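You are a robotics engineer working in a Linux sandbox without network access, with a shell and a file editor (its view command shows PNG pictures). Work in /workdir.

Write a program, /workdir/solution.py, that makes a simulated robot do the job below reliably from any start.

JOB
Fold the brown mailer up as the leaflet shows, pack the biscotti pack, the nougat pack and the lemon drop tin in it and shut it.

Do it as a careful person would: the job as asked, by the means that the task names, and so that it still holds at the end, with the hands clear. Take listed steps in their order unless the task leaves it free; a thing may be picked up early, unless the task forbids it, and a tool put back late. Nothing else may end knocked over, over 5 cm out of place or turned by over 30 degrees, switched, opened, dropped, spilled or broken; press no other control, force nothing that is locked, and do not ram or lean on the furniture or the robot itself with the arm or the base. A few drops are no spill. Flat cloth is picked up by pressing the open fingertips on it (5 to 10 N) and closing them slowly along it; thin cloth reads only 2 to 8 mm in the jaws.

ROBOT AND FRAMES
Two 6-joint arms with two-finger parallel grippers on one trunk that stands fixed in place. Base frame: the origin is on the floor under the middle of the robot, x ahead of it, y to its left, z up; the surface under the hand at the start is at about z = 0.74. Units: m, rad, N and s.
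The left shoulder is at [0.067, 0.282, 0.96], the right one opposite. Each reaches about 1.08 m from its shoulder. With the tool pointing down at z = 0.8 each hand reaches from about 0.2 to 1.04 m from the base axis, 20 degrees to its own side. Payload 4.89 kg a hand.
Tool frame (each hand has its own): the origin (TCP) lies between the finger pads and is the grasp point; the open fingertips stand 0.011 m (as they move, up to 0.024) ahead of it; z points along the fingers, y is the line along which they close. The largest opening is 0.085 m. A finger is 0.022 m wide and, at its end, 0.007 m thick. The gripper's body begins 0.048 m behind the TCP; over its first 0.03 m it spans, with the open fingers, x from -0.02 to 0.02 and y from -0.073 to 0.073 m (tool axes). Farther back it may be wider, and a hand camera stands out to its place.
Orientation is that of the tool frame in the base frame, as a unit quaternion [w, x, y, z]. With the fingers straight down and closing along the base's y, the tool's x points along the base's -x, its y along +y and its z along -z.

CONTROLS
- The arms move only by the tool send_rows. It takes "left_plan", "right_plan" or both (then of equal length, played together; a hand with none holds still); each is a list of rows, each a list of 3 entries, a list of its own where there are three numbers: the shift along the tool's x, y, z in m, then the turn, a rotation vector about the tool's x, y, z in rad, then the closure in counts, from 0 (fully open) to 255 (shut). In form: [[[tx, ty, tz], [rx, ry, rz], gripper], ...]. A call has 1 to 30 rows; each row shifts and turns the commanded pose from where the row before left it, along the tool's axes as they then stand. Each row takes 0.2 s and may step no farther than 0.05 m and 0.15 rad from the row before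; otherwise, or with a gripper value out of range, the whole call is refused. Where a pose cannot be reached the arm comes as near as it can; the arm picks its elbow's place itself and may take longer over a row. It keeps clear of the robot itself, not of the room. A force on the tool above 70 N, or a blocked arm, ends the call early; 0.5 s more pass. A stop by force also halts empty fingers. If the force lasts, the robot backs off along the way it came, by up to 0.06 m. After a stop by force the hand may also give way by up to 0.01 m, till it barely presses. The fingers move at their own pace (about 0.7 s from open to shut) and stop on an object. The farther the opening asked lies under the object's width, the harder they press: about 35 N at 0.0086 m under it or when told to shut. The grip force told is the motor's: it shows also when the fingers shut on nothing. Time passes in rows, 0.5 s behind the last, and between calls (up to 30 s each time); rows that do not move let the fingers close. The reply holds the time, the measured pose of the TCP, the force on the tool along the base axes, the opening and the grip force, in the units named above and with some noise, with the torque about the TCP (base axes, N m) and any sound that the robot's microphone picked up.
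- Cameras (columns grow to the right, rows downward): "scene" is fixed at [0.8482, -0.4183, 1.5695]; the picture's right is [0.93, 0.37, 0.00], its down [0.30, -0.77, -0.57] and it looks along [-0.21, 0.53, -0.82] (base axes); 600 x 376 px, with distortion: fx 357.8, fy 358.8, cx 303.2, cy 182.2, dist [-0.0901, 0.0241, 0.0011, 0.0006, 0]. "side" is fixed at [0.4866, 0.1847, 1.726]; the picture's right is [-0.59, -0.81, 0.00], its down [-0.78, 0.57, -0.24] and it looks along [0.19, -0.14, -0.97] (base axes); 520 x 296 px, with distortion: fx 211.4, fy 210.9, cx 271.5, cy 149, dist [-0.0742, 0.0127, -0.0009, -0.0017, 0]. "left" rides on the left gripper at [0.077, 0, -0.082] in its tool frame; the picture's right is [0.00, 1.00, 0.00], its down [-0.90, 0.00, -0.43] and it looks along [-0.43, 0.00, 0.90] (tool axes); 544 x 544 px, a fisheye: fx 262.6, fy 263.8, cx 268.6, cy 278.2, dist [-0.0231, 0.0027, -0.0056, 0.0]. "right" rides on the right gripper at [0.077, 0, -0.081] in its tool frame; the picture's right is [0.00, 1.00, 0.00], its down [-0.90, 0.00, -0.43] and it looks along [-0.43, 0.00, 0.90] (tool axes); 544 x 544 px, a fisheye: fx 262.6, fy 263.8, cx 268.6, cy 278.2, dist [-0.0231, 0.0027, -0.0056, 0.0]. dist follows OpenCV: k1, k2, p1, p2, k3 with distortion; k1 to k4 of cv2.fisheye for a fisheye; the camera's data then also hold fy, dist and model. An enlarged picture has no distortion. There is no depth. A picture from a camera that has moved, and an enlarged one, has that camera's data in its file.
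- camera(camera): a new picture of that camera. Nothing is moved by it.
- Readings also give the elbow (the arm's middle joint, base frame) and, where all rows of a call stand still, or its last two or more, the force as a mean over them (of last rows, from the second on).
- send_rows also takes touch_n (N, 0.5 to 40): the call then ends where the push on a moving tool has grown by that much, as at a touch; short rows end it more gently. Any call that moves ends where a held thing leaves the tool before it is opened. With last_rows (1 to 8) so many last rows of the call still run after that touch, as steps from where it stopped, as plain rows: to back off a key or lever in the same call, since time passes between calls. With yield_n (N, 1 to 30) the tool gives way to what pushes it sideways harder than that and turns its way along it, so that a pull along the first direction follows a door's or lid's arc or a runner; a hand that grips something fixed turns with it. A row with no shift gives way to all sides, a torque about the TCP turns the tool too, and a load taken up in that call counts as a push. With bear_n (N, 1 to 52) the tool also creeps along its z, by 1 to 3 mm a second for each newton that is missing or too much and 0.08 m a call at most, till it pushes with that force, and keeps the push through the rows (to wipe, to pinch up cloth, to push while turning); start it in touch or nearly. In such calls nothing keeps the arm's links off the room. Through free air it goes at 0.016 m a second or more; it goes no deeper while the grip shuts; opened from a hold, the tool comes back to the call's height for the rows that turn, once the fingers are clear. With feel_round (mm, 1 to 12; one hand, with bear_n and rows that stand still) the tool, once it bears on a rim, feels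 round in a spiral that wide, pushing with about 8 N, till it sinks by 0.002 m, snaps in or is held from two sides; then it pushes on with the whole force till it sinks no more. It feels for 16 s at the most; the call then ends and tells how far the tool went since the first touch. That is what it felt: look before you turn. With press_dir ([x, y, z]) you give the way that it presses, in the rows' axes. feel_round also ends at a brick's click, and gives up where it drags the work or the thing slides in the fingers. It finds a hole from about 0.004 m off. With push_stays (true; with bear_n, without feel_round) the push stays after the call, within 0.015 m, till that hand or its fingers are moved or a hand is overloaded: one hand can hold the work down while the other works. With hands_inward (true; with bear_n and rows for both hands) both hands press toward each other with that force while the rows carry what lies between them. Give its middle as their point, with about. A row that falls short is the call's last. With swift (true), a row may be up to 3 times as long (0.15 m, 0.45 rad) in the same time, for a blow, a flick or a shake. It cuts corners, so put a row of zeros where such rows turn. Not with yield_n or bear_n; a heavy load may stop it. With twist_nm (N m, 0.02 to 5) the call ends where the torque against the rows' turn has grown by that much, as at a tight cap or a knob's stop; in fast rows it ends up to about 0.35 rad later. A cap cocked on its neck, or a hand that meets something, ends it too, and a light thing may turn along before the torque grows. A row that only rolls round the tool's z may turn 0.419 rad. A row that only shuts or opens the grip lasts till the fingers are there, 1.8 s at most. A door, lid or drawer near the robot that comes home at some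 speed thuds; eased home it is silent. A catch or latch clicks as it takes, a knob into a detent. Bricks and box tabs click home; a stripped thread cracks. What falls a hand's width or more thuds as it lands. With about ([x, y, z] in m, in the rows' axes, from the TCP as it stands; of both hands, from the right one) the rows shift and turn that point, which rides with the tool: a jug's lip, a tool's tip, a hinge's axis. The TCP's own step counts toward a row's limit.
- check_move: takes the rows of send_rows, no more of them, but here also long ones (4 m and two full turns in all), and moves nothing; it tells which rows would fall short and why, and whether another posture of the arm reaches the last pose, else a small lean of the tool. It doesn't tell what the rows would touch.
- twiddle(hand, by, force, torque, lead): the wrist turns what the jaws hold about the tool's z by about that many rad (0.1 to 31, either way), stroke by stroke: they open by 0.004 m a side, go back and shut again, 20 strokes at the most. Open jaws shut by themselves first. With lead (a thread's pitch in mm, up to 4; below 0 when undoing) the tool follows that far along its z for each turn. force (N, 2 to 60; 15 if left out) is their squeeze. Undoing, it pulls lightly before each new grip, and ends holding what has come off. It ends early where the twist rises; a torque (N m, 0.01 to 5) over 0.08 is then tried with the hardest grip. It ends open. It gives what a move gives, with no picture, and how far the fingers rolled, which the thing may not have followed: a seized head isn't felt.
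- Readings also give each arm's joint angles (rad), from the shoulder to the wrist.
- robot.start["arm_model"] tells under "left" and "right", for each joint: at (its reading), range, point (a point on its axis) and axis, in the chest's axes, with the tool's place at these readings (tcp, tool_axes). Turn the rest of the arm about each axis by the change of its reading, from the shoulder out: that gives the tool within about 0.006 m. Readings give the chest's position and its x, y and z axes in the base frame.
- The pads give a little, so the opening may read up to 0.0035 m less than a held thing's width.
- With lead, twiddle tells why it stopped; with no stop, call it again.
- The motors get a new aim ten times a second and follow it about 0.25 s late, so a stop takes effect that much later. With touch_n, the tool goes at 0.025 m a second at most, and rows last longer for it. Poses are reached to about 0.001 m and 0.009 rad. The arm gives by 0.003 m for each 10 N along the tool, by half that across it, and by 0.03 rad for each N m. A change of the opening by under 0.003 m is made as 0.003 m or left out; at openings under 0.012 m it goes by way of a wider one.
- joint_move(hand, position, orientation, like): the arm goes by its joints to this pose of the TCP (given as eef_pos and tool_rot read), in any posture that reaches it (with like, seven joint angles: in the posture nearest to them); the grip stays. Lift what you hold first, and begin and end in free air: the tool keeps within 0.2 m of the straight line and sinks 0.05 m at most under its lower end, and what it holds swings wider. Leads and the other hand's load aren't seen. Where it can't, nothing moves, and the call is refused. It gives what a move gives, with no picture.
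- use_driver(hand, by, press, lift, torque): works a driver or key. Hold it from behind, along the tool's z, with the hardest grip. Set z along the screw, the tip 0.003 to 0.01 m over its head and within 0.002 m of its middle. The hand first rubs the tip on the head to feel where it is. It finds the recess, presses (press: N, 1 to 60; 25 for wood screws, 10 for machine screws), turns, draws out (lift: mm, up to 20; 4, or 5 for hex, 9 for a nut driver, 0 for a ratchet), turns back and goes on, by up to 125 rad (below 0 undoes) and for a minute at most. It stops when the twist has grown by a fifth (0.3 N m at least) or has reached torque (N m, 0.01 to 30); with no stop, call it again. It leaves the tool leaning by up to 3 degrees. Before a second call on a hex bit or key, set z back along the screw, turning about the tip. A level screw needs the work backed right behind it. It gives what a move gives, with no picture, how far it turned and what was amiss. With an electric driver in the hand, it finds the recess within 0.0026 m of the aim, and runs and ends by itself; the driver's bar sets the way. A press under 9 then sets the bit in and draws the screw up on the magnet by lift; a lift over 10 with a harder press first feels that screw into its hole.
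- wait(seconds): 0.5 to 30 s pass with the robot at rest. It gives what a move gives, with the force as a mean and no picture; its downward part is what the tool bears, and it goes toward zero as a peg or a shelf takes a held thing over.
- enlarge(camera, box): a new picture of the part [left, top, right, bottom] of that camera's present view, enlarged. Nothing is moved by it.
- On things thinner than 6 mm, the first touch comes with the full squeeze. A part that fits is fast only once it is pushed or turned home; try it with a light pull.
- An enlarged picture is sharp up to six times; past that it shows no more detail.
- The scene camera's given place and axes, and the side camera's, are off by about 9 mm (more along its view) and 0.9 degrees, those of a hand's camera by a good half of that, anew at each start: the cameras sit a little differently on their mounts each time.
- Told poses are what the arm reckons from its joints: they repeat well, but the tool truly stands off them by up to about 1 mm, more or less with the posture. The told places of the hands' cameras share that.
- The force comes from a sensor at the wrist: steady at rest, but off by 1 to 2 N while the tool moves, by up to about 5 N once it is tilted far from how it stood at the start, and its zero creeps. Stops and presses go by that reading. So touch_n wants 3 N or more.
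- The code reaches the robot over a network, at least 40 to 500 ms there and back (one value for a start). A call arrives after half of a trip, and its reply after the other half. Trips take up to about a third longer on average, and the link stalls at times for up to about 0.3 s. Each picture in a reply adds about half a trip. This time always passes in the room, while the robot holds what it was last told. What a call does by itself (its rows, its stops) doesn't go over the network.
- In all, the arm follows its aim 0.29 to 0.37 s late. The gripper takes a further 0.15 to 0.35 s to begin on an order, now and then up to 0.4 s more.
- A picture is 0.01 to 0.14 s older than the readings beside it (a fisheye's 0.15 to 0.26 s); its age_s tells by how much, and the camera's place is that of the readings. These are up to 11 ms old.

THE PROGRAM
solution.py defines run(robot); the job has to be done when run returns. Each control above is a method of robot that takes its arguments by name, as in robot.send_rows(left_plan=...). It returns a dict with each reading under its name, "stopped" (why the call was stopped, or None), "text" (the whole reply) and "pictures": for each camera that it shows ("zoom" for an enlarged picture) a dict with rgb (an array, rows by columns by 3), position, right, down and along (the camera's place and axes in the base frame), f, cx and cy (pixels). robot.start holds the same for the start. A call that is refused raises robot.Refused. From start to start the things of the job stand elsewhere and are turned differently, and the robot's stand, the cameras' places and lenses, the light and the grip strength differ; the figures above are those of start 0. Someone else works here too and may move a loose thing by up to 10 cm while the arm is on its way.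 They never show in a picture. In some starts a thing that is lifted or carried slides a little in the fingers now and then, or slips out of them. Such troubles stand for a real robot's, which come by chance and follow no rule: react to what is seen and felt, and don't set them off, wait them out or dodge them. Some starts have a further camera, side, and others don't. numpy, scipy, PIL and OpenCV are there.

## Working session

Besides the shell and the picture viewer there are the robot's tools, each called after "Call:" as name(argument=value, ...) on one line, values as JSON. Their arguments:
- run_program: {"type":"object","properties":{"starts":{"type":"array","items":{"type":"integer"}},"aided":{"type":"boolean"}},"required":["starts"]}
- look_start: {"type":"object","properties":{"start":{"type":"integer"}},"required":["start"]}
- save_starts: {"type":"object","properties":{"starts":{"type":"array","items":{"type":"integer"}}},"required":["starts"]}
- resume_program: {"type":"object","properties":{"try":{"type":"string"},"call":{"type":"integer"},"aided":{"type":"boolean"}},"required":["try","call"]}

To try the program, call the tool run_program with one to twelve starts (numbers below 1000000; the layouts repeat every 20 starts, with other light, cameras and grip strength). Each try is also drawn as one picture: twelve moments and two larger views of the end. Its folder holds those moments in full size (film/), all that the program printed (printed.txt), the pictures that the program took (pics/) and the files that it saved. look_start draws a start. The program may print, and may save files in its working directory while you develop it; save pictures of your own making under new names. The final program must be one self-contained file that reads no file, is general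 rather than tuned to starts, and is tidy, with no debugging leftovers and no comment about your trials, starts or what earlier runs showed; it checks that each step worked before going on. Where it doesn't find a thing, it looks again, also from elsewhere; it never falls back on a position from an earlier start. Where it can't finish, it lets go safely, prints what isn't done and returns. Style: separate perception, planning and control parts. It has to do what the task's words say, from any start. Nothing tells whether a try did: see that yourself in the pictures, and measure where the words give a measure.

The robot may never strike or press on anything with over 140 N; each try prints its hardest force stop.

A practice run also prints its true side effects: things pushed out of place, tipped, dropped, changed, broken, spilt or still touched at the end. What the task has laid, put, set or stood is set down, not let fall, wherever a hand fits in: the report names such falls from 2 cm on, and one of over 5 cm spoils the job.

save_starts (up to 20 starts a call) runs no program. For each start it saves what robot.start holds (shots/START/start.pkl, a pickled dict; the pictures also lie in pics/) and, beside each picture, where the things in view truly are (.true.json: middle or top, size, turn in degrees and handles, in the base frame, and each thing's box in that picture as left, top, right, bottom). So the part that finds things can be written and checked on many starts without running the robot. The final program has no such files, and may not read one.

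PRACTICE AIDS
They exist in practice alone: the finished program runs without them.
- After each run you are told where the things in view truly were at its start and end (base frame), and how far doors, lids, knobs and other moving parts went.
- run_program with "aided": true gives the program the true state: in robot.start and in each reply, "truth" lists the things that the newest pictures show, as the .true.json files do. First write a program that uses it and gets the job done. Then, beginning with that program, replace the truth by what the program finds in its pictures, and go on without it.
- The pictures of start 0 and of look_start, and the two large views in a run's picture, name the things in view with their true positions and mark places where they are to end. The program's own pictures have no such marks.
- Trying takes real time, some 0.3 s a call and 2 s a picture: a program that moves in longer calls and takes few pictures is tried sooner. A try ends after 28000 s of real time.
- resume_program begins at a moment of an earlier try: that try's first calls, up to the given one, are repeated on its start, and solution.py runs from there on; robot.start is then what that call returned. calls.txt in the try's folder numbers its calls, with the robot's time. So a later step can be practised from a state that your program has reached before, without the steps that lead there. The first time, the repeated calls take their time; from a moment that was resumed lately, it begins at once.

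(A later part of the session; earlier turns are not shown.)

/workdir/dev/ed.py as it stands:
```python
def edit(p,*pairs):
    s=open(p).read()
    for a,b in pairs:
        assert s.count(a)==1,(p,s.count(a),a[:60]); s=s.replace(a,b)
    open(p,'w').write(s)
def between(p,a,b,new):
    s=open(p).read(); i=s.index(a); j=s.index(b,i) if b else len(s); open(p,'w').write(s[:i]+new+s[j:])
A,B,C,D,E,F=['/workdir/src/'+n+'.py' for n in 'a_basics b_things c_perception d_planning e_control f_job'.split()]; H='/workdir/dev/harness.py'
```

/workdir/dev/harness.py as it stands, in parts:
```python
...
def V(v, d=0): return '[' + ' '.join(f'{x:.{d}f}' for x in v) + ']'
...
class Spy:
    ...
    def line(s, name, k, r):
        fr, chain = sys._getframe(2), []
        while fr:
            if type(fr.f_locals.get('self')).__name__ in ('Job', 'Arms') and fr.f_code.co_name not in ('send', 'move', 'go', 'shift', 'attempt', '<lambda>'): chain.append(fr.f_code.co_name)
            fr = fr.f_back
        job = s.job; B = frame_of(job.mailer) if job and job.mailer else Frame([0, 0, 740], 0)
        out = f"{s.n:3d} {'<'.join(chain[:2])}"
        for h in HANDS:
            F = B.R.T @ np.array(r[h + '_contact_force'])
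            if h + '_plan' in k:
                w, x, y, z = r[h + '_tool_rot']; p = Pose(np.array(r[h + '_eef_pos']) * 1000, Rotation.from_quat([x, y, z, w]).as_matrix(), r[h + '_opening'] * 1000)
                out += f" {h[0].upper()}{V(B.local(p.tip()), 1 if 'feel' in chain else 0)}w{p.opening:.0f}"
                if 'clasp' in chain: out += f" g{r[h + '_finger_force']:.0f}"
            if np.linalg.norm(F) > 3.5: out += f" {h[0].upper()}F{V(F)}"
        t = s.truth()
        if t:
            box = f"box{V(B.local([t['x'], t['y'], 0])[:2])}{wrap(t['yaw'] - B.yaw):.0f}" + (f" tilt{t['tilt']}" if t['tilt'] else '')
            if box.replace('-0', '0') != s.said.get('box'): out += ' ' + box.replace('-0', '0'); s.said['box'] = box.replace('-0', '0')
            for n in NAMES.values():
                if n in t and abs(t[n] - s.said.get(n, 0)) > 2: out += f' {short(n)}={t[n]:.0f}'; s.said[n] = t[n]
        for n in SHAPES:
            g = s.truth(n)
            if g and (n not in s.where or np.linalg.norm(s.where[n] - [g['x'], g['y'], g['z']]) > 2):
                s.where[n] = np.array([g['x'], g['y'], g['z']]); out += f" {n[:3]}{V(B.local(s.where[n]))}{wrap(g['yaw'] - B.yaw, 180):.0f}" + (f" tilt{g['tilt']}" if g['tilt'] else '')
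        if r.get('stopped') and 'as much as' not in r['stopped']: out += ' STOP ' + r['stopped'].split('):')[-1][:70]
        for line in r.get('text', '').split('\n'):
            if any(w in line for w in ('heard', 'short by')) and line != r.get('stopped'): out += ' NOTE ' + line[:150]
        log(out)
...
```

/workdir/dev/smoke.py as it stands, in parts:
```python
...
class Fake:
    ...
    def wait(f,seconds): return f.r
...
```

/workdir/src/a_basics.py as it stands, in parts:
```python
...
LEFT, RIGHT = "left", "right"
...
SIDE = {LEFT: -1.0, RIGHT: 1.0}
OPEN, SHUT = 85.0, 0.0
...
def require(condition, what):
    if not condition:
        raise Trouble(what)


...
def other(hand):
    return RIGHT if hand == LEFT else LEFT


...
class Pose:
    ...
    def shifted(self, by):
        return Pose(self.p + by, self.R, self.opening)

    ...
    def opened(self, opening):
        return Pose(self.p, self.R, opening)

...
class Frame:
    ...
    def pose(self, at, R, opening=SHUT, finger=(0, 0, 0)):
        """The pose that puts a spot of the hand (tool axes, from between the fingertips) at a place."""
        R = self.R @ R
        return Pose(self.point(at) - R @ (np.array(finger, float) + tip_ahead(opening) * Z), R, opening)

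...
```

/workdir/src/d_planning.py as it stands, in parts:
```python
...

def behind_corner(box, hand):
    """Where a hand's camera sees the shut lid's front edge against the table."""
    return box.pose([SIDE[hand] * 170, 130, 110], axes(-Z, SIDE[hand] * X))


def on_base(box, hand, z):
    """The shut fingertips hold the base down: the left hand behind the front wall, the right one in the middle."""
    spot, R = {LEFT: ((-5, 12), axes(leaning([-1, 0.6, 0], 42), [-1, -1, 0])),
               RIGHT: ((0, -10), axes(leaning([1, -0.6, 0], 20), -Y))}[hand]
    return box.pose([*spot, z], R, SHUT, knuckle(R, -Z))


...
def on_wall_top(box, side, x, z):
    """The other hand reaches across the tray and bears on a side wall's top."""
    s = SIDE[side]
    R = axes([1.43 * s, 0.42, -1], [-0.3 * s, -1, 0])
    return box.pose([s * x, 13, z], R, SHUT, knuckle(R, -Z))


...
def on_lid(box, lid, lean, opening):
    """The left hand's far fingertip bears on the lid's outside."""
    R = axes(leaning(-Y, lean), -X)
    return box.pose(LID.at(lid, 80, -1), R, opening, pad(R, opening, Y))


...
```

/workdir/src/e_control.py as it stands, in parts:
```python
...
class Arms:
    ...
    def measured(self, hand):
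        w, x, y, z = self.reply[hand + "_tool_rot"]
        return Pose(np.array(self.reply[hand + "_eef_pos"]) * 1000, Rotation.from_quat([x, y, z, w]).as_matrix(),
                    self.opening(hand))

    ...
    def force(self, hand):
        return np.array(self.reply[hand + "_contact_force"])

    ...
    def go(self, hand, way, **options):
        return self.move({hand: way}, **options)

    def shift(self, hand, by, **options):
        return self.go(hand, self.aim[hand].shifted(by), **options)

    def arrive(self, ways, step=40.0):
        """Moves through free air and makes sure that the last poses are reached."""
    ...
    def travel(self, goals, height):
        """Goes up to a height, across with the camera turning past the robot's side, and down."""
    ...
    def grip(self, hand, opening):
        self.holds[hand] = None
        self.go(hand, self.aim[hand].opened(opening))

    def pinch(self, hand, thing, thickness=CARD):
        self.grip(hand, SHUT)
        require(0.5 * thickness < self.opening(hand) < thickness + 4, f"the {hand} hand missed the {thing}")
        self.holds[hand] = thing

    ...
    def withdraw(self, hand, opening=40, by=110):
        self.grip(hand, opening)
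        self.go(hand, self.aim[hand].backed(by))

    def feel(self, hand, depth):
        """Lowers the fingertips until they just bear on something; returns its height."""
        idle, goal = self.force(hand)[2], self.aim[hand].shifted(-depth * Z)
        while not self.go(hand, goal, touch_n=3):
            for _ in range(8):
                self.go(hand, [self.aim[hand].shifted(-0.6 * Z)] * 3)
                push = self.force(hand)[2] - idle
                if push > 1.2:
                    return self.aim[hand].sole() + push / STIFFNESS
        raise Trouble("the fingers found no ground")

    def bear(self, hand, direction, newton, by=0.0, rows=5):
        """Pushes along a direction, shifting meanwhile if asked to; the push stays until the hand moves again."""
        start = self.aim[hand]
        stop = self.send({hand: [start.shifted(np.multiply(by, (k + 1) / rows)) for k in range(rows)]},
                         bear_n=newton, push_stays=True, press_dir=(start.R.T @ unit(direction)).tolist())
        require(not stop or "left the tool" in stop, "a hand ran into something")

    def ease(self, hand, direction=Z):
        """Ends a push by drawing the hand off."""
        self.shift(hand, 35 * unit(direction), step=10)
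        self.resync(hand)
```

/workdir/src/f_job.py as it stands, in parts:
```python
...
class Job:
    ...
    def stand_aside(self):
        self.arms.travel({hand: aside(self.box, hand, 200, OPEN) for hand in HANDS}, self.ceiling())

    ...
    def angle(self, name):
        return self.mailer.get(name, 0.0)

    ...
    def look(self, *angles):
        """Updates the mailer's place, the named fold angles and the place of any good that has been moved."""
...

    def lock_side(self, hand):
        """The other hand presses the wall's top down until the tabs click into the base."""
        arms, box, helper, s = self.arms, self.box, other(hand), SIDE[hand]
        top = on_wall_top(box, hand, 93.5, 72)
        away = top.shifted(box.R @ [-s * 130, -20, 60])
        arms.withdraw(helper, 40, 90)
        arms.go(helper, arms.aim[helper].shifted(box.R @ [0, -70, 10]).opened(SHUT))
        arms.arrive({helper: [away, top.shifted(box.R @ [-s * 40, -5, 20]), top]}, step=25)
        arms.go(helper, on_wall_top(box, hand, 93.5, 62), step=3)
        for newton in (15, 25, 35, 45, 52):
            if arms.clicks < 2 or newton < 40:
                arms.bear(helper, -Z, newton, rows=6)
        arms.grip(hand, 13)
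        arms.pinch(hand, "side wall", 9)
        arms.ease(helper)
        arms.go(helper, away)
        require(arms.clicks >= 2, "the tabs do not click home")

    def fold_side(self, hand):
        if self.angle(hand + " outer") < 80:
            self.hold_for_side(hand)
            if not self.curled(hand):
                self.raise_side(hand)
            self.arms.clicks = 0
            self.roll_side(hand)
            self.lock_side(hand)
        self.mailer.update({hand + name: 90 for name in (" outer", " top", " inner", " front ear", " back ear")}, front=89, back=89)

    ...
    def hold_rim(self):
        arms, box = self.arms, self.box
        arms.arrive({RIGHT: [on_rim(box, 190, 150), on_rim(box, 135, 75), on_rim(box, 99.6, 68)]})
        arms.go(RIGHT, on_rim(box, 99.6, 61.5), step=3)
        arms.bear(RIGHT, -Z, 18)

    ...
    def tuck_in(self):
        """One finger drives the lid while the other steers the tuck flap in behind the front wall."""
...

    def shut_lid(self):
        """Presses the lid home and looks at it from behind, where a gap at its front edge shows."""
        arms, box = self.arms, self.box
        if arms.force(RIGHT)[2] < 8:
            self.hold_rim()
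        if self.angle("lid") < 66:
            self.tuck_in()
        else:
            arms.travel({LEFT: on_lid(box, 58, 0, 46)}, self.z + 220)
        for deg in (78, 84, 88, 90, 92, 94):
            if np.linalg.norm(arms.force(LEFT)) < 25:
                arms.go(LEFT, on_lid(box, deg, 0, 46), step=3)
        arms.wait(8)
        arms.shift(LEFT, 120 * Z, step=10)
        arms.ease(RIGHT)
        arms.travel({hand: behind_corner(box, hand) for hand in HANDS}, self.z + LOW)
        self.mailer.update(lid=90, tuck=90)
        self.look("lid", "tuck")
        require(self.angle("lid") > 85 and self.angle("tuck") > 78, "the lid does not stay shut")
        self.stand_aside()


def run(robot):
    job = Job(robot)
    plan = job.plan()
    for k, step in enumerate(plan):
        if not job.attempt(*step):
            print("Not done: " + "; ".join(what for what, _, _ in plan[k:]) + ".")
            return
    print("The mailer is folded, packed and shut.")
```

View /workdir/tmp/a.png

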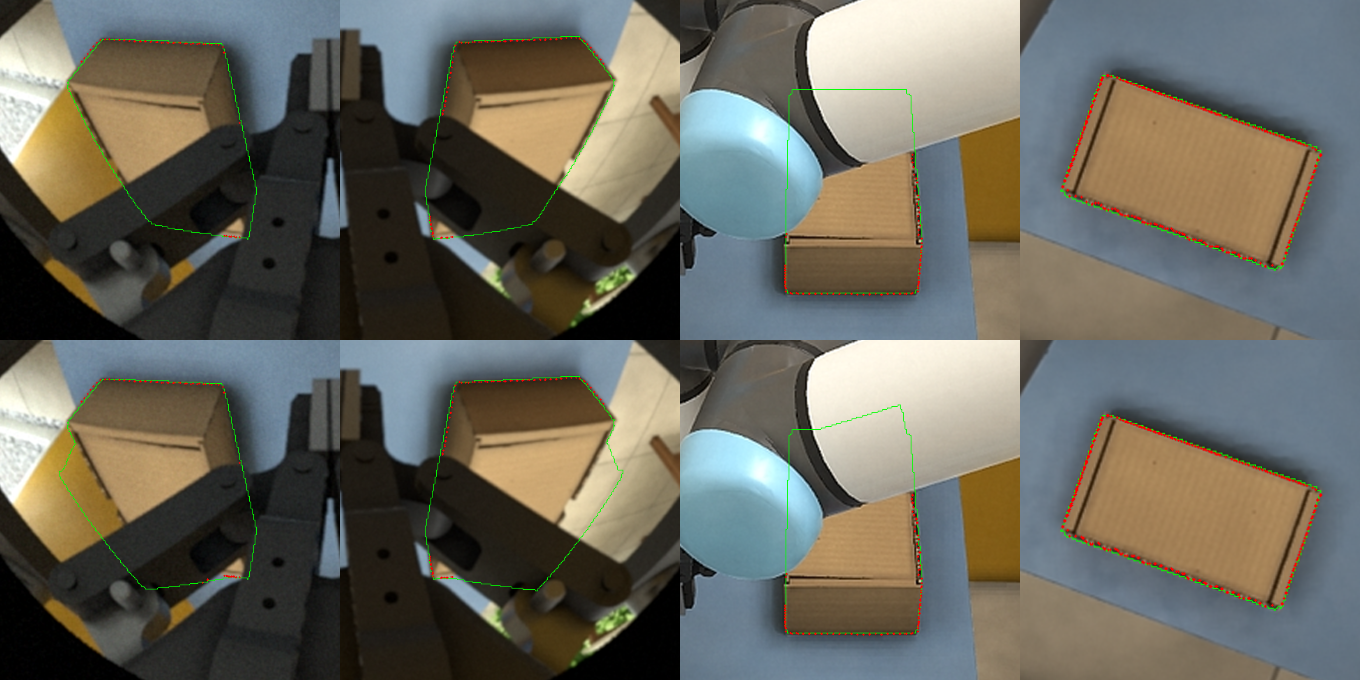

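```bash
cd /workdir && cp -r src bak/src_065 && python3 - <<'EOF'
exec(open('dev/ed.py').read())
between(F,'    def lock_side(','    def fold_side(','''    def press_wall(self, hand, x):
        """Bears on a clamped wall's top and eases the clamp so that it settles; returns whether the push lasted."""
        arms, box, helper = self.arms, self.box, other(hand)
        arms.arrive({helper: on_wall_top(box, hand, x, 72)})
        arms.go(helper, on_wall_top(box, hand, x, 62), step=3)
        sunk = arms.aim[helper].p[2] - 10
        for newton in (15, 25, 35, 45, 52):
            if (arms.clicks < 2 or newton < 40) and arms.aim[helper].p[2] > sunk:
                arms.bear(helper, -Z, newton, rows=6)
        arms.grip(hand, 13)
        lasted = arms.force(helper)[2] > 20 and arms.measured(helper).p[2] > sunk
        arms.pinch(hand, "side wall", 9)
        arms.ease(helper)
        return lasted

    def lock_side(self, hand):
        """The other hand presses the wall's top down until the tabs click into the base."""
        arms, box, helper, s = self.arms, self.box, other(hand), SIDE[hand]
        away, near = (on_wall_top(box, hand, x, z).shifted(box.R @ [0, y, 0]) for x, y, z in ((-36, -20, 132), (54, -5, 92)))
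        arms.withdraw(helper, 40, 90)
        arms.go(helper, arms.aim[helper].shifted(box.R @ [0, -70, 10]).opened(SHUT))
        arms.go(helper, [away, near], step=25)
        for x in (94.5, 96, 93):
            if self.press_wall(hand, x) and arms.clicks >= 2:
                break
        arms.go(helper, away)
        require(arms.clicks >= 2, "the tabs do not click home")

''')
edit(F,('''        arms, box, helper, s = self.arms, self.box, other(hand), SIDE[hand]
        away, near''','''        arms, box, helper = self.arms, self.box, other(hand)
        away, near'''))
between(F,'    def shut_lid(','\n\ndef run(','''    def shut_lid(self):
        """Presses the lid home, lets go of it and feels just above it whether it has come up again."""
        arms, box = self.arms, self.box
        if arms.force(RIGHT)[2] < 8:
            self.hold_rim()
        if self.angle("lid") < 66:
            self.tuck_in()
        else:
            arms.travel({LEFT: on_lid(box, 58, 0, 46)}, self.z + 220)
        for deg in (78, 84, 88, 90, 92, 94):
            if np.linalg.norm(arms.force(LEFT)) < 25:
                arms.go(LEFT, on_lid(box, deg, 0, 46), step=3)
        arms.wait(8)
        just_above = on_lid(box, 87, 0, 46)
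        idle, push = (arms.force_at(LEFT, pose)[2] for pose in (just_above.shifted(60 * Z), just_above))
        arms.shift(LEFT, 110 * Z, step=15)
        arms.ease(RIGHT)
        self.mailer.update(lid=90, tuck=90)
        require(push - idle < 0.8, "the lid does not stay shut")
        self.stand_aside()
        self.look("tuck")
        require(self.angle("tuck") > 75, "the tuck flap is not behind the front wall")
''')
edit(E,('''    def feel(self, hand, depth):''','''    def force_at(self, hand, pose):
        """The force on a hand once it has come to rest at a pose."""
        self.go(hand, pose, step=6)
        self.wait(2)
        return self.force(hand)

    def feel(self, hand, depth):'''))
between(D,'def behind_corner(','def on_base(','')
edit(H,('''            if np.linalg.norm(F) > 3.5: out''','''            if 'shut_lid' in chain: out += f" {h[0].upper()}F{V(F, 2)}"
            elif np.linalg.norm(F) > 3.5: out'''))
EOF
cat dev/smoke.py | head -70; cat dev/build.py
```

```text
"""smoke.py [start] [p] : runs solution.py against a kinematic fake with stubbed vision; p = chance of a fault a call"""
import sys,pickle,os,random,json,glob
src=open('/workdir/solution.py').read(); os.makedirs('/tmp/smoke',exist_ok=True); os.chdir('/tmp/smoke'); exec(src)
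s=int((sys.argv[1:] or [12])[0]); P=float((sys.argv[2:] or [0])[0]); KEEP=0; random.seed(s)
T={t['name'].replace('brown ',''):t for f in glob.glob(f'/workdir/shots/{s}/pics/*.true.json') for t in json.load(open(f))['things']}
class Fake:
    class Refused(Exception): pass
    start=pickle.load(open(f'/workdir/shots/{s}/start.pkl','rb')); r={**start,'stopped':None,'text':'heard: click, click','pictures':{}}; n=0
    def send_rows(f,left_plan=None,right_plan=None,**o):
        f.r=r=dict(f.r); f.n+=1
        for h,plan in (('left',left_plan),('right',right_plan)):
            if plan is None: continue
            assert 1<=len(plan)<=30; w,x,y,z=r[h+'_tool_rot']; R=Rotation.from_quat([x,y,z,w]); p=np.array(r[h+'_eef_pos'])
            for t,v,g in plan: assert np.linalg.norm(t)<=.05 and np.linalg.norm(v)<=.15; p=p+R.apply(t); R=R*Rotation.from_rotvec(v)
            x,y,z,w=R.as_quat(); r[h+'_tool_rot']=[w,x,y,z]; r[h+'_eef_pos']=p.tolist(); r[h+'_opening']=max(.005,.085*(1-g/255)); r[h+'_finger_force']=10 if g>120 else 0
        r['stopped']='force passed its limit' if random.random()<P else None
        return r
    def wait(f,seconds): return f.r
    def camera(f,camera): return {'pictures':{camera:f.start['pictures'][camera]}}
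    def enlarge(f,camera,box): return {'pictures':{'zoom':f.start['pictures'][camera]}}
_V,_c=View,{}
View=lambda p,m,t=None:_c.get(id(p)) or _c.setdefault(id(p),_V(p,m))
follow=lambda sh,st,v,a:dict(st)
find=lambda sh,v,z,r:dict(x=T[sh.name]['centre'][0]*1000,y=T[sh.name]['centre'][1]*1000,z=z,yaw=T[sh.name]['yaw'])
confirm=lambda sh,st,v,**k:dict(st)
shares=lambda *a:np.array([1000.,0])
Eyes.calibrate=lambda e,b,v,c:b
Arms.feel=lambda a,h,d:740.
_init=Job.__init__
def init(j,r): _init(j,r); j.faults=(Trouble,)
Job.__init__=init
f=Fake(); run(f); L=open('log.txt').read() if 'HARNESS' in src else ''; sys.stdout.write(f'{f.n} calls '+L[L.rfind('\n== '):][-900:])
"""build.py final | [first=K run=NNN] [last=K] [tries=N] [noside=1] [keep=0] [hook=file]"""
import sys,glob
src=''.join(open(f).read() for f in sorted(glob.glob('/workdir/src/*.py')))
if sys.argv[1:]!=['final']:
    a=dict(x.split('=') for x in sys.argv[1:]); state=None; first=int(a.get('first',0))
    if first:
        run=glob.glob(f"/workdir/runs/{a['run']}*")[0]; n,state=open(f'{run}/ck_{first}.txt').read().split(); print('resume',run.split('/')[-1],'call',n)
    src+=open('/workdir/dev/harness.py').read()+f"FIRST, LAST, TRIES, NO_SIDE, KEEP, HOOKS = {first}, {a.get('last',99)}, {a.get('tries',1)}, {a.get('noside',0)}, {a.get('keep',1)}, {{}}\nSTATE = {state!r}\n"
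    if 'hook' in a: src+=open(a['hook']).read()
open('/workdir/solution.py','w').write(src); compile(src,'solution.py','exec'); print(src.count('\n'),'lines')
```

```bash
cd /workdir && python3 dev/build.py tries=4 noside=1 && python3 dev/smoke.py 12 0 | tail -3
```

```text
1860 lines
332 calls 
== END (call 510, 0 s)
```

Call:
run_program(starts=[230,233,232,235,236,227], aided=true)

```text
start 230: the program ran to its end; ended at 1022 s after 462 calls; force stops 0; side effects: none; picture: runs/066_start230/film.png
truly, at the start (base frame, m): brown mailer middle [0.526, -0.041, 0.741], turned -50.0 degrees; biscotti pack middle [0.491, 0.378, 0.751], turned 30.0 degrees; brown mailer inside top [0.529, -0.038, 0.743], turned -50.0 degrees; nougat pack middle [0.696, 0.211, 0.749], turned 180.0 degrees; lemon drop tin middle [0.677, -0.286, 0.75], turned 132.0 degrees; brown mailer right front ear middle [0.538, -0.184, 0.741], turned to -0.0 degrees (shut 90.0, open 0.0); brown mailer right inner wall middle [0.648, -0.189, 0.741], turned to 0.0 degrees (shut 90.0, open 0.0); brown mailer right wall top middle [0.627, -0.164, 0.741], turned to 0.0 degrees (shut 90.0, open 0.0); brown mailer right outer wall middle [0.607, -0.139, 0.741], turned to -0.0 degrees (shut 90.0, open 0.0); brown mailer right back ear middle [0.664, -0.08, 0.741], turned to 0.0 degrees (shut 90.0, open 0.0); brown mailer front wall middle [0.462, -0.094, 0.741], turned to 0.0 degrees (shut 90.0, open 0.0); brown mailer back wall middle [0.59, 0.012, 0.741], turned to -0.0 degrees (shut 90.0, open 0.0); brown mailer right lid wing middle [0.722, -0.019, 0.741], turned to 0.0 degrees (shut 90.0, open 0.0); brown mailer left lid wing middle [0.584, 0.148, 0.741], turned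 to 0.0 degrees (shut 90.0, open 0.0); brown mailer left back ear middle [0.513, 0.103, 0.741], turned to 0.0 degrees (shut 90.0, open 0.0); brown mailer left front ear middle [0.387, -0.001, 0.741], turned to -0.0 degrees (shut 90.0, open 0.0)
truly, at the end (base frame, m): brown mailer middle [0.504, -0.001, 0.741], turned -87.0 degrees; biscotti pack middle [0.503, 0.024, 0.754], turned -88.0 degrees; brown mailer inside top [0.508, 0.0, 0.743], turned -87.0 degrees; nougat pack middle [0.502, 0.025, 0.774], turned 92.0 degrees; lemon drop tin middle [0.506, -0.059, 0.753], turned 179.0 degrees; brown mailer left wall top middle [0.5, 0.095, 0.799], turned to 93.3 degrees (shut 90.0, open 0.0); brown mailer right wall top middle [0.509, -0.096, 0.799], turned to 92.7 degrees (shut 90.0, open 0.0); brown mailer left outer wall middle [0.5, 0.098, 0.771], turned to 89.5 degrees (shut 90.0, open 0.0); brown mailer right front ear middle [0.478, -0.097, 0.769], turned to 89.5 degrees (shut 90.0, open 0.0); brown mailer left front ear middle [0.47, 0.093, 0.769], turned to 89.5 degrees (shut 90.0, open 0.0); brown mailer right outer wall middle [0.509, -0.099, 0.771], turned to 89.5 degrees (shut 90.0, open 0.0); brown mailer left lid wing middle [0.501, 0.086, 0.776], turned to 89.8 degrees (shut 90.0, open 0.0); brown mailer left inner wall middle [0.5, 0.091, 0.771], turned to 86.0 degrees (shut 90.0, open 0.0); brown mailer right lid wing middle [0.509, -0.088, 0.776], turned to 89.8 degrees (shut 90.0, open 0.0); brown mailer right inner wall middle [0.508, -0.092, 0.771], turned to 86.6 degrees (shut 90.0, open 0.0); brown mailer left back ear middle [0.53, 0.096, 0.769], turned to 89.5 degrees (shut 90.0, open 0.0)
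truly, parts that move: brown mailer right front ear turns from 90 (shut) to 0 (open) degrees: -0 at the start, -7.4 to 149.5 on the way, 89.5 at the end; brown mailer right inner wall turns from 90 (shut) to 0 (open) degrees: 0 at the start, 0 to 110 on the way, 86.6 at the end; brown mailer right wall top turns from 90 (shut) to 0 (open) degrees: 0 at the start, 0 to 95 on the way, 92.7 at the end; brown mailer right outer wall turns from 90 (shut) to 0 (open) degrees: -0 at the start, -0 to 90.4 on the way, 89.5 at the end; brown mailer right back ear turns from 90 (shut) to 0 (open) degrees: 0 at the start, -1 to 143.9 on the way, 89.5 at the end; brown mailer front wall turns from 90 (shut) to 0 (open) degrees: 0 at the start, 0 to 140 on the way, 89.2 at the end; brown mailer back wall turns from 90 (shut) to 0 (open) degrees: -0 at the start, -0 to 91.3 on the way, 91.1 at the end; brown mailer right lid wing turns from 90 (shut) to 0 (open) degrees: 0 at the start, 0 to 151.4 on the way, 89.8 at the end

start 233: the program ran to its end; ended at 936 s after 559 calls; force stops 0; side effects: none; picture: runs/066_start233/film.png
truly, at the start (base frame, m): brown mailer middle [0.665, 0.106, 0.741], turned -78.0 degrees; biscotti pack middle [0.563, 0.378, 0.751], turned 152.0 degrees; brown mailer inside top [0.669, 0.106, 0.743], turned -78.0 degrees; nougat pack middle [0.751, 0.323, 0.749], turned -141.0 degrees; lemon drop tin middle [0.615, -0.166, 0.75], turned 94.0 degrees; brown mailer right wall top middle [0.698, -0.051, 0.741], turned to 0.0 degrees (shut 90.0, open 0.0); brown mailer right inner wall middle [0.704, -0.082, 0.741], turned to 0.0 degrees (shut 90.0, open 0.0); brown mailer right outer wall middle [0.691, -0.019,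 0.741], turned to -0.0 degrees (shut 90.0, open 0.0); brown mailer right front ear middle [0.609, -0.027, 0.741], turned to -0.0 degrees (shut 90.0, open 0.0); brown mailer right back ear middle [0.769, 0.006, 0.741], turned to 0.0 degrees (shut 90.0, open 0.0); brown mailer front wall middle [0.584, 0.089, 0.741], turned to 0.0 degrees (shut 90.0, open 0.0); brown mailer left inner wall middle [0.626, 0.293, 0.741], turned to 0.0 degrees (shut 90.0, open 0.0); brown mailer back wall middle [0.746, 0.123, 0.741], turned to -0.0 degrees (shut 90.0, open 0.0); brown mailer right lid wing middle [0.849, 0.033, 0.741], turned to 0.0 degrees (shut 90.0, open 0.0); brown mailer left wall top middle [0.632, 0.262, 0.741], turned to 0.0 degrees (shut 90.0, open 0.0); brown mailer left front ear middle [0.561, 0.205, 0.741], turned to -0.0 degrees (shut 90.0, open 0.0)
truly, at the end (base frame, m): brown mailer middle [0.567, -0.001, 0.741], turned -91.0 degrees; biscotti pack middle [0.566, 0.023, 0.754], turned 90.0 degrees; brown mailer inside top [0.571, -0.001, 0.743], turned -91.0 degrees; nougat pack middle [0.566, 0.024, 0.774], turned 89.0 degrees; lemon drop tin middle [0.565, -0.059, 0.753], turned 95.0 degrees; brown mailer right wall top middle [0.566, -0.096, 0.799], turned to 92.8 degrees (shut 90.0, open 0.0); brown mailer left wall top middle [0.568, 0.095, 0.799], turned to 93.2 degrees (shut 90.0, open 0.0); brown mailer right outer wall middle [0.566, -0.099, 0.771], turned to 89.5 degrees (shut 90.0, open 0.0); brown mailer right front ear middle [0.535, -0.095, 0.769], turned to 89.5 degrees (shut 90.0, open 0.0); brown mailer left front ear middle [0.537, 0.095, 0.769], turned to 89.5 degrees (shut 90.0, open 0.0); brown mailer left outer wall middle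 [0.568, 0.098, 0.771], turned to 89.5 degrees (shut 90.0, open 0.0); brown mailer right lid wing middle [0.567, -0.088, 0.776], turned to 89.8 degrees (shut 90.0, open 0.0); brown mailer right inner wall middle [0.566, -0.092, 0.771], turned to 86.5 degrees (shut 90.0, open 0.0); brown mailer left lid wing middle [0.569, 0.087, 0.776], turned to 88.9 degrees (shut 90.0, open 0.0); brown mailer left inner wall middle [0.568, 0.091, 0.771], turned to 86.1 degrees (shut 90.0, open 0.0); brown mailer right back ear middle [0.596, -0.096, 0.769], turned to 89.5 degrees (shut 90.0, open 0.0)
truly, parts that move: brown mailer right wall top turns from 90 (shut) to 0 (open) degrees: 0 at the start, 0 to 95 on the way, 92.8 at the end; brown mailer right inner wall turns from 90 (shut) to 0 (open) degrees: 0 at the start, 0 to 110.3 on the way, 86.5 at the end; brown mailer right outer wall turns from 90 (shut) to 0 (open) degrees: -0 at the start, -0 to 90.4 on the way, 89.5 at the end; brown mailer right front ear turns from 90 (shut) to 0 (open) degrees: -0 at the start, -8.5 to 148.8 on the way, 89.5 at the end; brown mailer right back ear turns from 90 (shut) to 0 (open) degrees: 0 at the start, -1.2 to 143.7 on the way, 89.5 at the end; brown mailer front wall turns from 90 (shut) to 0 (open) degrees: 0 at the start, 0 to 140.5 on the way, 89.4 at the end; brown mailer left inner wall turns from 90 (shut) to 0 (open) degrees: 0 at the start, -1.5 to 99.7 on the way, 86.1 at the end; brown mailer back wall turns from 90 (shut) to 0 (open) degrees: -0 at the start, -0 to 91.3 on the way, 91 at the end
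While trying to shut the lid: the lid does not stay shut.

start 232: the program ran to its end; ended at 800 s after 482 calls; force stops 0; side effects: none; picture: runs/066_start232/film.png
truly, at the start (base frame, m): brown mailer middle [0.589, 0.145, 0.741], turned -87.0 degrees; biscotti pack middle [0.762, 0.471, 0.751], turned -133.0 degrees; brown mailer inside top [0.593, 0.145, 0.743], turned -87.0 degrees; nougat pack middle [0.606, 0.496, 0.749], turned -27.0 degrees; lemon drop tin middle [0.714, -0.056, 0.75], turned 91.0 degrees; brown mailer right inner wall middle [0.599, -0.046, 0.741], turned to 0.0 degrees (shut 90.0, open 0.0); brown mailer right wall top middle [0.597, -0.015, 0.741], turned to 0.0 degrees (shut 90.0, open 0.0); brown mailer right outer wall middle [0.596, 0.018, 0.741], turned to -0.0 degrees (shut 90.0, open 0.0); brown mailer right front ear middle [0.514, 0.023, 0.741], turned to -0.0 degrees (shut 90.0, open 0.0); brown mailer right back ear middle [0.677, 0.031, 0.741], turned to 0.0 degrees (shut 90.0, open 0.0); brown mailer left inner wall middle [0.58, 0.336, 0.741], turned to 0.0 degrees (shut 90.0, open 0.0); brown mailer left wall top middle [0.582, 0.305, 0.741], turned to 0.0 degrees (shut 90.0, open 0.0); brown mailer front wall middle [0.507, 0.141, 0.741], turned to -0.0 degrees (shut 90.0, open 0.0); brown mailer right lid wing middle [0.76, 0.045, 0.741], turned to 0.0 degrees (shut 90.0, open 0.0); brown mailer back wall middle [0.673, 0.149, 0.741], turned to -0.0 degrees (shut 90.0, open 0.0); brown mailer left outer wall middle [0.583, 0.272, 0.741], turned to -0.0 degrees (shut 90.0, open 0.0)
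truly, at the end (base frame, m): brown mailer middle [0.572, 0.002, 0.741], turned -90.0 degrees; biscotti pack middle [0.573, 0.027, 0.754], turned -90.0 degrees; brown mailer inside top [0.576, 0.002, 0.743], turned -90.0 degrees; nougat pack middle [0.573, 0.027, 0.774], turned -90.0 degrees; lemon drop tin middle [0.571, -0.056, 0.753], turned 91.0 degrees; brown mailer left wall top middle [0.571, 0.097, 0.799], turned to 93.1 degrees (shut 90.0, open 0.0); brown mailer right wall top middle [0.572, -0.093, 0.8], turned to 88.1 degrees (shut 90.0, open 0.0); brown mailer left outer wall middle [0.571, 0.101, 0.771], turned to 89.5 degrees (shut 90.0, open 0.0); brown mailer right front ear middle [0.542, -0.093, 0.769], turned to 89.5 degrees (shut 90.0, open 0.0); brown mailer right outer wall middle [0.572, -0.096, 0.771], turned to 89.5 degrees (shut 90.0, open 0.0); brown mailer left front ear middle [0.54, 0.097, 0.769], turned to 89.5 degrees (shut 90.0, open 0.0); brown mailer left lid wing middle [0.572, 0.09, 0.776], turned to 88.9 degrees (shut 90.0, open 0.0); brown mailer right lid wing middle [0.573, -0.085, 0.776], turned to 89.7 degrees (shut 90.0, open 0.0); brown mailer left inner wall middle [0.571, 0.094, 0.771], turned to 86.2 degrees (shut 90.0, open 0.0); brown mailer right inner wall middle [0.572, -0.089, 0.771], turned to 91.1 degrees (shut 90.0, open 0.0); brown mailer left back ear middle [0.601, 0.098, 0.769], turned to 89.5 degrees (shut 90.0, open 0.0)
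truly, parts that move: brown mailer right inner wall turns from 90 (shut) to 0 (open) degrees: 0 at the start, 0 to 110.7 on the way, 91.1 at the end; brown mailer right wall top turns from 90 (shut) to 0 (open) degrees: 0 at the start, 0 to 91.9 on the way, 88.1 at the end; brown mailer right outer wall turns from 90 (shut) to 0 (open) degrees: -0 at the start, -0 to 90.4 on the way, 89.5 at the end; brown mailer right front ear turns from 90 (shut) to 0 (open) degrees: -0 at the start, -7.7 to 148.9 on the way, 89.5 at the end; brown mailer right back ear turns from 90 (shut) to 0 (open) degrees: 0 at the start, -1 to 144.9 on the way, 89.5 at the end; brown mailer left inner wall turns from 90 (shut) to 0 (open) degrees: 0 at the start, -1.5 to 102.5 on the way, 86.2 at the end; brown mailer left wall top turns from 90 (shut) to 0 (open) degrees: 0 at the start, -2 to 98.1 on the way, 93.1 at the end; brown mailer front wall turns from 90 (shut) to 0 (open) degrees: -0 at the start, -0 to 140.1 on the way, 89.2 at the end

start 235: the program ran to its end; ended at 819 s after 483 calls; force stops 0; side effects: none; picture: runs/066_start235/film.png
truly, at the start (base frame, m): brown mailer middle [0.473, -0.095, 0.741], turned -105.0 degrees; biscotti pack middle [0.702, 0.121, 0.751], turned -148.0 degrees; brown mailer inside top [0.477, -0.096, 0.743], turned -105.0 degrees; nougat pack middle [0.598, 0.169, 0.749], turned -84.0 degrees; lemon drop tin middle [0.701, -0.291, 0.75], turned 170.0 degrees; brown mailer right lid wing middle [0.604, -0.243, 0.741], turned to 0.0 degrees (shut 90.0, open 0.0); brown mailer right back ear middle [0.521, -0.231, 0.741], turned to 0.0 degrees (shut 90.0, open 0.0); brown mailer lid middle [0.632, -0.138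, 0.741], turned to -0.0 degrees (shut 90.0, open 0.0); brown mailer tuck flap middle [0.707, -0.158, 0.741], turned to -0.0 degrees (shut 90.0, open 0.0); brown mailer back wall middle [0.553, -0.117, 0.741], turned to -0.0 degrees (shut 90.0, open 0.0); brown mailer right outer wall middle [0.44, -0.218, 0.741], turned to -0.0 degrees (shut 90.0, open 0.0); brown mailer right wall top middle [0.431, -0.249, 0.741], turned to 0.0 degrees (shut 90.0, open 0.0); brown mailer right inner wall middle [0.423, -0.28, 0.741], turned to 0.0 degrees (shut 90.0, open 0.0); brown mailer left inner wall middle [0.523, 0.09, 0.741], turned to 0.0 degrees (shut 90.0, open 0.0); brown mailer left lid wing middle [0.661, -0.034, 0.741], turned to 0.0 degrees (shut 90.0, open 0.0); brown mailer right front ear middle [0.363, -0.188, 0.741], turned to -0.0 degrees (shut 90.0, open 0.0)
truly, at the end (base frame, m): brown mailer middle [0.511, -0.001, 0.741], turned -86.0 degrees; biscotti pack middle [0.507, 0.024, 0.754], turned 93.0 degrees; brown mailer inside top [0.515, 0.0, 0.743], turned -86.0 degrees; nougat pack middle [0.507, 0.023, 0.774], turned -87.0 degrees; lemon drop tin middle [0.513, -0.058, 0.753], turned -143.0 degrees; brown mailer left wall top middle [0.504, 0.094, 0.799], turned to 93.4 degrees (shut 90.0, open 0.0); brown mailer right wall top middle [0.517, -0.096, 0.799], turned to 93.0 degrees (shut 90.0, open 0.0); brown mailer left outer wall middle [0.504, 0.098, 0.771], turned to 89.5 degrees (shut 90.0, open 0.0); brown mailer right front ear middle [0.486, -0.098, 0.769], turned to 89.5 degrees (shut 90.0, open 0.0); brown mailer left front ear middle [0.474, 0.092, 0.769], turned to 89.5 degrees (shut 90.0, open 0.0); brown mailer right outer wall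 middle [0.517, -0.099, 0.771], turned to 89.5 degrees (shut 90.0, open 0.0); brown mailer left lid wing middle [0.506, 0.087, 0.776], turned to 88.9 degrees (shut 90.0, open 0.0); brown mailer left inner wall middle [0.505, 0.091, 0.771], turned to 85.9 degrees (shut 90.0, open 0.0); brown mailer right lid wing middle [0.517, -0.088, 0.776], turned to 89.6 degrees (shut 90.0, open 0.0); brown mailer right inner wall middle [0.516, -0.092, 0.771], turned to 86.3 degrees (shut 90.0, open 0.0); brown mailer left back ear middle [0.534, 0.096, 0.769], turned to 89.5 degrees (shut 90.0, open 0.0)
truly, parts that move: brown mailer right lid wing turns from 90 (shut) to 0 (open) degrees: 0 at the start, 0 to 151.4 on the way, 89.6 at the end; brown mailer right back ear turns from 90 (shut) to 0 (open) degrees: 0 at the start, -0.8 to 144.4 on the way, 89.5 at the end; brown mailer lid turns from 90 (shut) to 0 (open) degrees: -0 at the start, -38.7 to 91.4 on the way, 91.3 at the end; brown mailer tuck flap turns from 90 (shut) to 0 (open) degrees: -0 at the start, -1.2 to 118.1 on the way, 88.2 at the end; brown mailer back wall turns from 90 (shut) to 0 (open) degrees: -0 at the start, -0 to 91.1 on the way, 91.1 at the end; brown mailer right outer wall turns from 90 (shut) to 0 (open) degrees: -0 at the start, -0 to 90.4 on the way, 89.5 at the end; brown mailer right wall top turns from 90 (shut) to 0 (open) degrees: 0 at the start, 0 to 95 on the way, 93 at the end; brown mailer right inner wall turns from 90 (shut) to 0 (open) degrees: 0 at the start, 0 to 108.7 on the way, 86.3 at the end

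start 236: the program ran to its end; ended at 917 s after 528 calls; force stops 0; side effects: none; picture: runs/066_start236/film.png
truly, at the start (base frame, m): brown mailer middle [0.716, -0.027, 0.741], turned -110.0 degrees; biscotti pack middle [0.734, 0.272, 0.751], turned 59.0 degrees; brown mailer inside top [0.719, -0.028, 0.743], turned -110.0 degrees; nougat pack middle [0.903, 0.102, 0.749], turned 70.0 degrees; lemon drop tin middle [0.715, -0.318, 0.75], turned 74.0 degrees; brown mailer left front ear middle [0.68, 0.113, 0.741], turned to -0.0 degrees (shut 90.0, open 0.0); brown mailer right inner wall middle [0.649, -0.206, 0.741], turned to 0.0 degrees (shut 90.0, open 0.0); brown mailer right wall top middle [0.66, -0.177, 0.741], turned to 0.0 degrees (shut 90.0, open 0.0); brown mailer left inner wall middle [0.782, 0.153, 0.741], turned to 0.0 degrees (shut 90.0, open 0.0); brown mailer left wall top middle [0.771, 0.123, 0.741], turned to 0.0 degrees (shut 90.0, open 0.0); brown mailer left outer wall middle [0.76, 0.093, 0.741], turned to -0.0 degrees (shut 90.0, open 0.0); brown mailer right outer wall middle [0.671, -0.146, 0.741], turned to -0.0 degrees (shut 90.0, open 0.0); brown mailer front wall middle [0.638, 0.002, 0.741], turned to 0.0 degrees (shut 90.0, open 0.0); brown mailer right front ear middle [0.598, -0.11, 0.741], turned to -0.0 degrees (shut 90.0, open 0.0); brown mailer right back ear middle [0.751, -0.166, 0.741], turned to 0.0 degrees (shut 90.0, open 0.0); brown mailer left back ear middle [0.833, 0.056, 0.741], turned to 0.0 degrees (shut 90.0, open 0.0)
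truly, at the end (base frame, m): brown mailer middle [0.575, 0.0, 0.741], turned -89.0 degrees; biscotti pack middle [0.575, 0.025, 0.754], turned 91.0 degrees; brown mailer inside top [0.579, 0.0, 0.743], turned -89.0 degrees; nougat pack middle [0.575, 0.025, 0.774], turned 91.0 degrees; lemon drop tin middle [0.575, -0.059, 0.753], turned 121.0 degrees; brown mailer right wall top middle [0.577, -0.096, 0.799], turned to 92.7 degrees (shut 90.0, open 0.0); brown mailer left wall top middle [0.574, 0.095, 0.799], turned to 92.9 degrees (shut 90.0, open 0.0); brown mailer right front ear middle [0.546, -0.096, 0.769], turned to 89.5 degrees (shut 90.0, open 0.0); brown mailer right outer wall middle [0.577, -0.099, 0.771], turned to 89.5 degrees (shut 90.0, open 0.0); brown mailer left outer wall middle [0.574, 0.098, 0.771], turned to 89.5 degrees (shut 90.0, open 0.0); brown mailer left front ear middle [0.543, 0.094, 0.769], turned to 89.5 degrees (shut 90.0, open 0.0); brown mailer right lid wing middle [0.577, -0.087, 0.776], turned to 89.9 degrees (shut 90.0, open 0.0); brown mailer left lid wing middle [0.575, 0.087, 0.776], turned to 88.9 degrees (shut 90.0, open 0.0); brown mailer right inner wall middle [0.577, -0.092, 0.771], turned to 86.6 degrees (shut 90.0, open 0.0); brown mailer left inner wall middle [0.574, 0.091, 0.771], turned to 86.3 degrees (shut 90.0, open 0.0); brown mailer left back ear middle [0.604, 0.095, 0.769], turned to 89.5 degrees (shut 90.0, open 0.0)
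truly, parts that move: brown mailer left front ear turns from 90 (shut) to 0 (open) degrees: -0 at the start, -8.6 to 143.8 on the way, 89.5 at the end; brown mailer right inner wall turns from 90 (shut) to 0 (open) degrees: 0 at the start, 0 to 110.7 on the way, 86.6 at the end; brown mailer right wall top turns from 90 (shut) to 0 (open) degrees: 0 at the start, 0 to 95 on the way, 92.7 at the end; brown mailer left inner wall turns from 90 (shut) to 0 (open) degrees: 0 at the start, -1.4 to 108.7 on the way, 86.3 at the end; brown mailer left wall top turns from 90 (shut) to 0 (open) degrees: 0 at the start, -1.9 to 98.1 on the way, 92.9 at the end; brown mailer left outer wall turns from 90 (shut) to 0 (open) degrees: -0 at the start, -7.6 to 90.4 on the way, 89.5 at the end; brown mailer right outer wall turns from 90 (shut) to 0 (open) degrees: -0 at the start, -0 to 90.4 on the way, 89.5 at the end; brown mailer front wall turns from 90 (shut) to 0 (open) degrees: 0 at the start, 0 to 140.5 on the way, 89.4 at the end
While trying to shut the lid: the lid does not stay shut.

start 227: the program ran to its end; ended at 930 s after 553 calls; force stops 0; side effects: none; picture: runs/066_start227/film.png
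truly, at the start (base frame, m): brown mailer middle [0.612, 0.142, 0.741], turned 70.0 degrees; biscotti pack middle [0.596, 0.422, 0.751], turned -11.0 degrees; brown mailer inside top [0.608, 0.143, 0.743], turned 70.0 degrees; nougat pack middle [0.469, 0.418, 0.749], turned 94.0 degrees; lemon drop tin middle [0.513, -0.133, 0.75], turned 115.0 degrees; brown mailer left wall top middle [0.558, -0.009, 0.741], turned to 0.0 degrees (shut 90.0, open 0.0); brown mailer left outer wall middle [0.569, 0.022, 0.741], turned to -0.0 degrees (shut 90.0, open 0.0); brown mailer left inner wall middle [0.547, -0.038, 0.741], turned to 0.0 degrees (shut 90.0, open 0.0); brown mailer left back ear middle [0.495, 0.058, 0.741], turned to 0.0 degrees (shut 90.0, open 0.0); brown mailer left front ear middle [0.649, 0.003, 0.741], turned to -0.0 degrees (shut 90.0, open 0.0); brown mailer back wall middle [0.533, 0.17, 0.741], turned to -0.0 degrees (shut 90.0, open 0.0); brown mailer left lid wing middle [0.42, 0.096, 0.741], turned to 0.0 degrees (shut 90.0, open 0.0); brown mailer front wall middle [0.69, 0.114, 0.741], turned to 0.0 degrees (shut 90.0, open 0.0); brown mailer lid middle [0.457, 0.197, 0.741], turned to -0.0 degrees (shut 90.0, open 0.0); leaflet middle [0.882, 0.062, 0.873], turned -87.0 degrees; brown mailer right outer wall middle [0.655, 0.262, 0.741], turned to -0.0 degrees (shut 90.0, open 0.0)
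truly, at the end (base frame, m): brown mailer middle [0.485, -0.003, 0.741], turned -86.0 degrees; biscotti pack middle [0.481, 0.022, 0.754], turned -87.0 degrees; brown mailer inside top [0.489, -0.002, 0.743], turned -86.0 degrees; nougat pack middle [0.481, 0.023, 0.774], turned 93.0 degrees; lemon drop tin middle [0.488, -0.06, 0.753], turned 121.0 degrees; brown mailer left wall top middle [0.478, 0.092, 0.799], turned to 93.3 degrees (shut 90.0, open 0.0); brown mailer right wall top middle [0.491, -0.098, 0.799], turned to 92.6 degrees (shut 90.0, open 0.0); brown mailer right front ear middle [0.461, -0.1, 0.769], turned to 89.5 degrees (shut 90.0, open 0.0); brown mailer left outer wall middle [0.478, 0.096, 0.771], turned to 89.5 degrees (shut 90.0, open 0.0); brown mailer right outer wall middle [0.491, -0.101, 0.771], turned to 89.5 degrees (shut 90.0, open 0.0); brown mailer left front ear middle [0.448, 0.09, 0.769], turned to 89.5 degrees (shut 90.0, open 0.0); brown mailer left lid wing middle [0.48, 0.085, 0.776], turned to 89.5 degrees (shut 90.0, open 0.0); brown mailer left inner wall middle [0.478, 0.089, 0.771], turned to 85.9 degrees (shut 90.0, open 0.0); brown mailer right lid wing middle [0.491, -0.089, 0.776], turned to 89.5 degrees (shut 90.0, open 0.0); brown mailer right inner wall middle [0.491, -0.094, 0.771], turned to 86.7 degrees (shut 90.0, open 0.0); brown mailer left back ear middle [0.508, 0.094, 0.769], turned to 89.5 degrees (shut 90.0, open 0.0)
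truly, parts that move: brown mailer left wall top turns from 90 (shut) to 0 (open) degrees: 0 at the start, -1.9 to 98.2 on the way, 93.3 at the end; brown mailer left outer wall turns from 90 (shut) to 0 (open) degrees: -0 at the start, -6.3 to 90.4 on the way, 89.5 at the end; brown mailer left inner wall turns from 90 (shut) to 0 (open) degrees: 0 at the start, -1.4 to 106.7 on the way, 85.9 at the end; brown mailer left back ear turns from 90 (shut) to 0 (open) degrees: 0 at the start, -0.8 to 148.2 on the way, 89.5 at the end; brown mailer left front ear turns from 90 (shut) to 0 (open) degrees: -0 at the start, -8.1 to 146.6 on the way, 89.5 at the end; brown mailer back wall turns from 90 (shut) to 0 (open) degrees: -0 at the start, -0 to 91.2 on the way, 91 at the end; brown mailer left lid wing turns from 90 (shut) to 0 (open) degrees: 0 at the start, 0 to 151.4 on the way, 89.5 at the end; brown mailer front wall turns from 90 (shut) to 0 (open) degrees: 0 at the start, 0 to 140.3 on the way, 89.4 at the end
While trying to shut the lid: the lid does not stay shut.
While trying to shut the lid: the lid does not stay shut.
```

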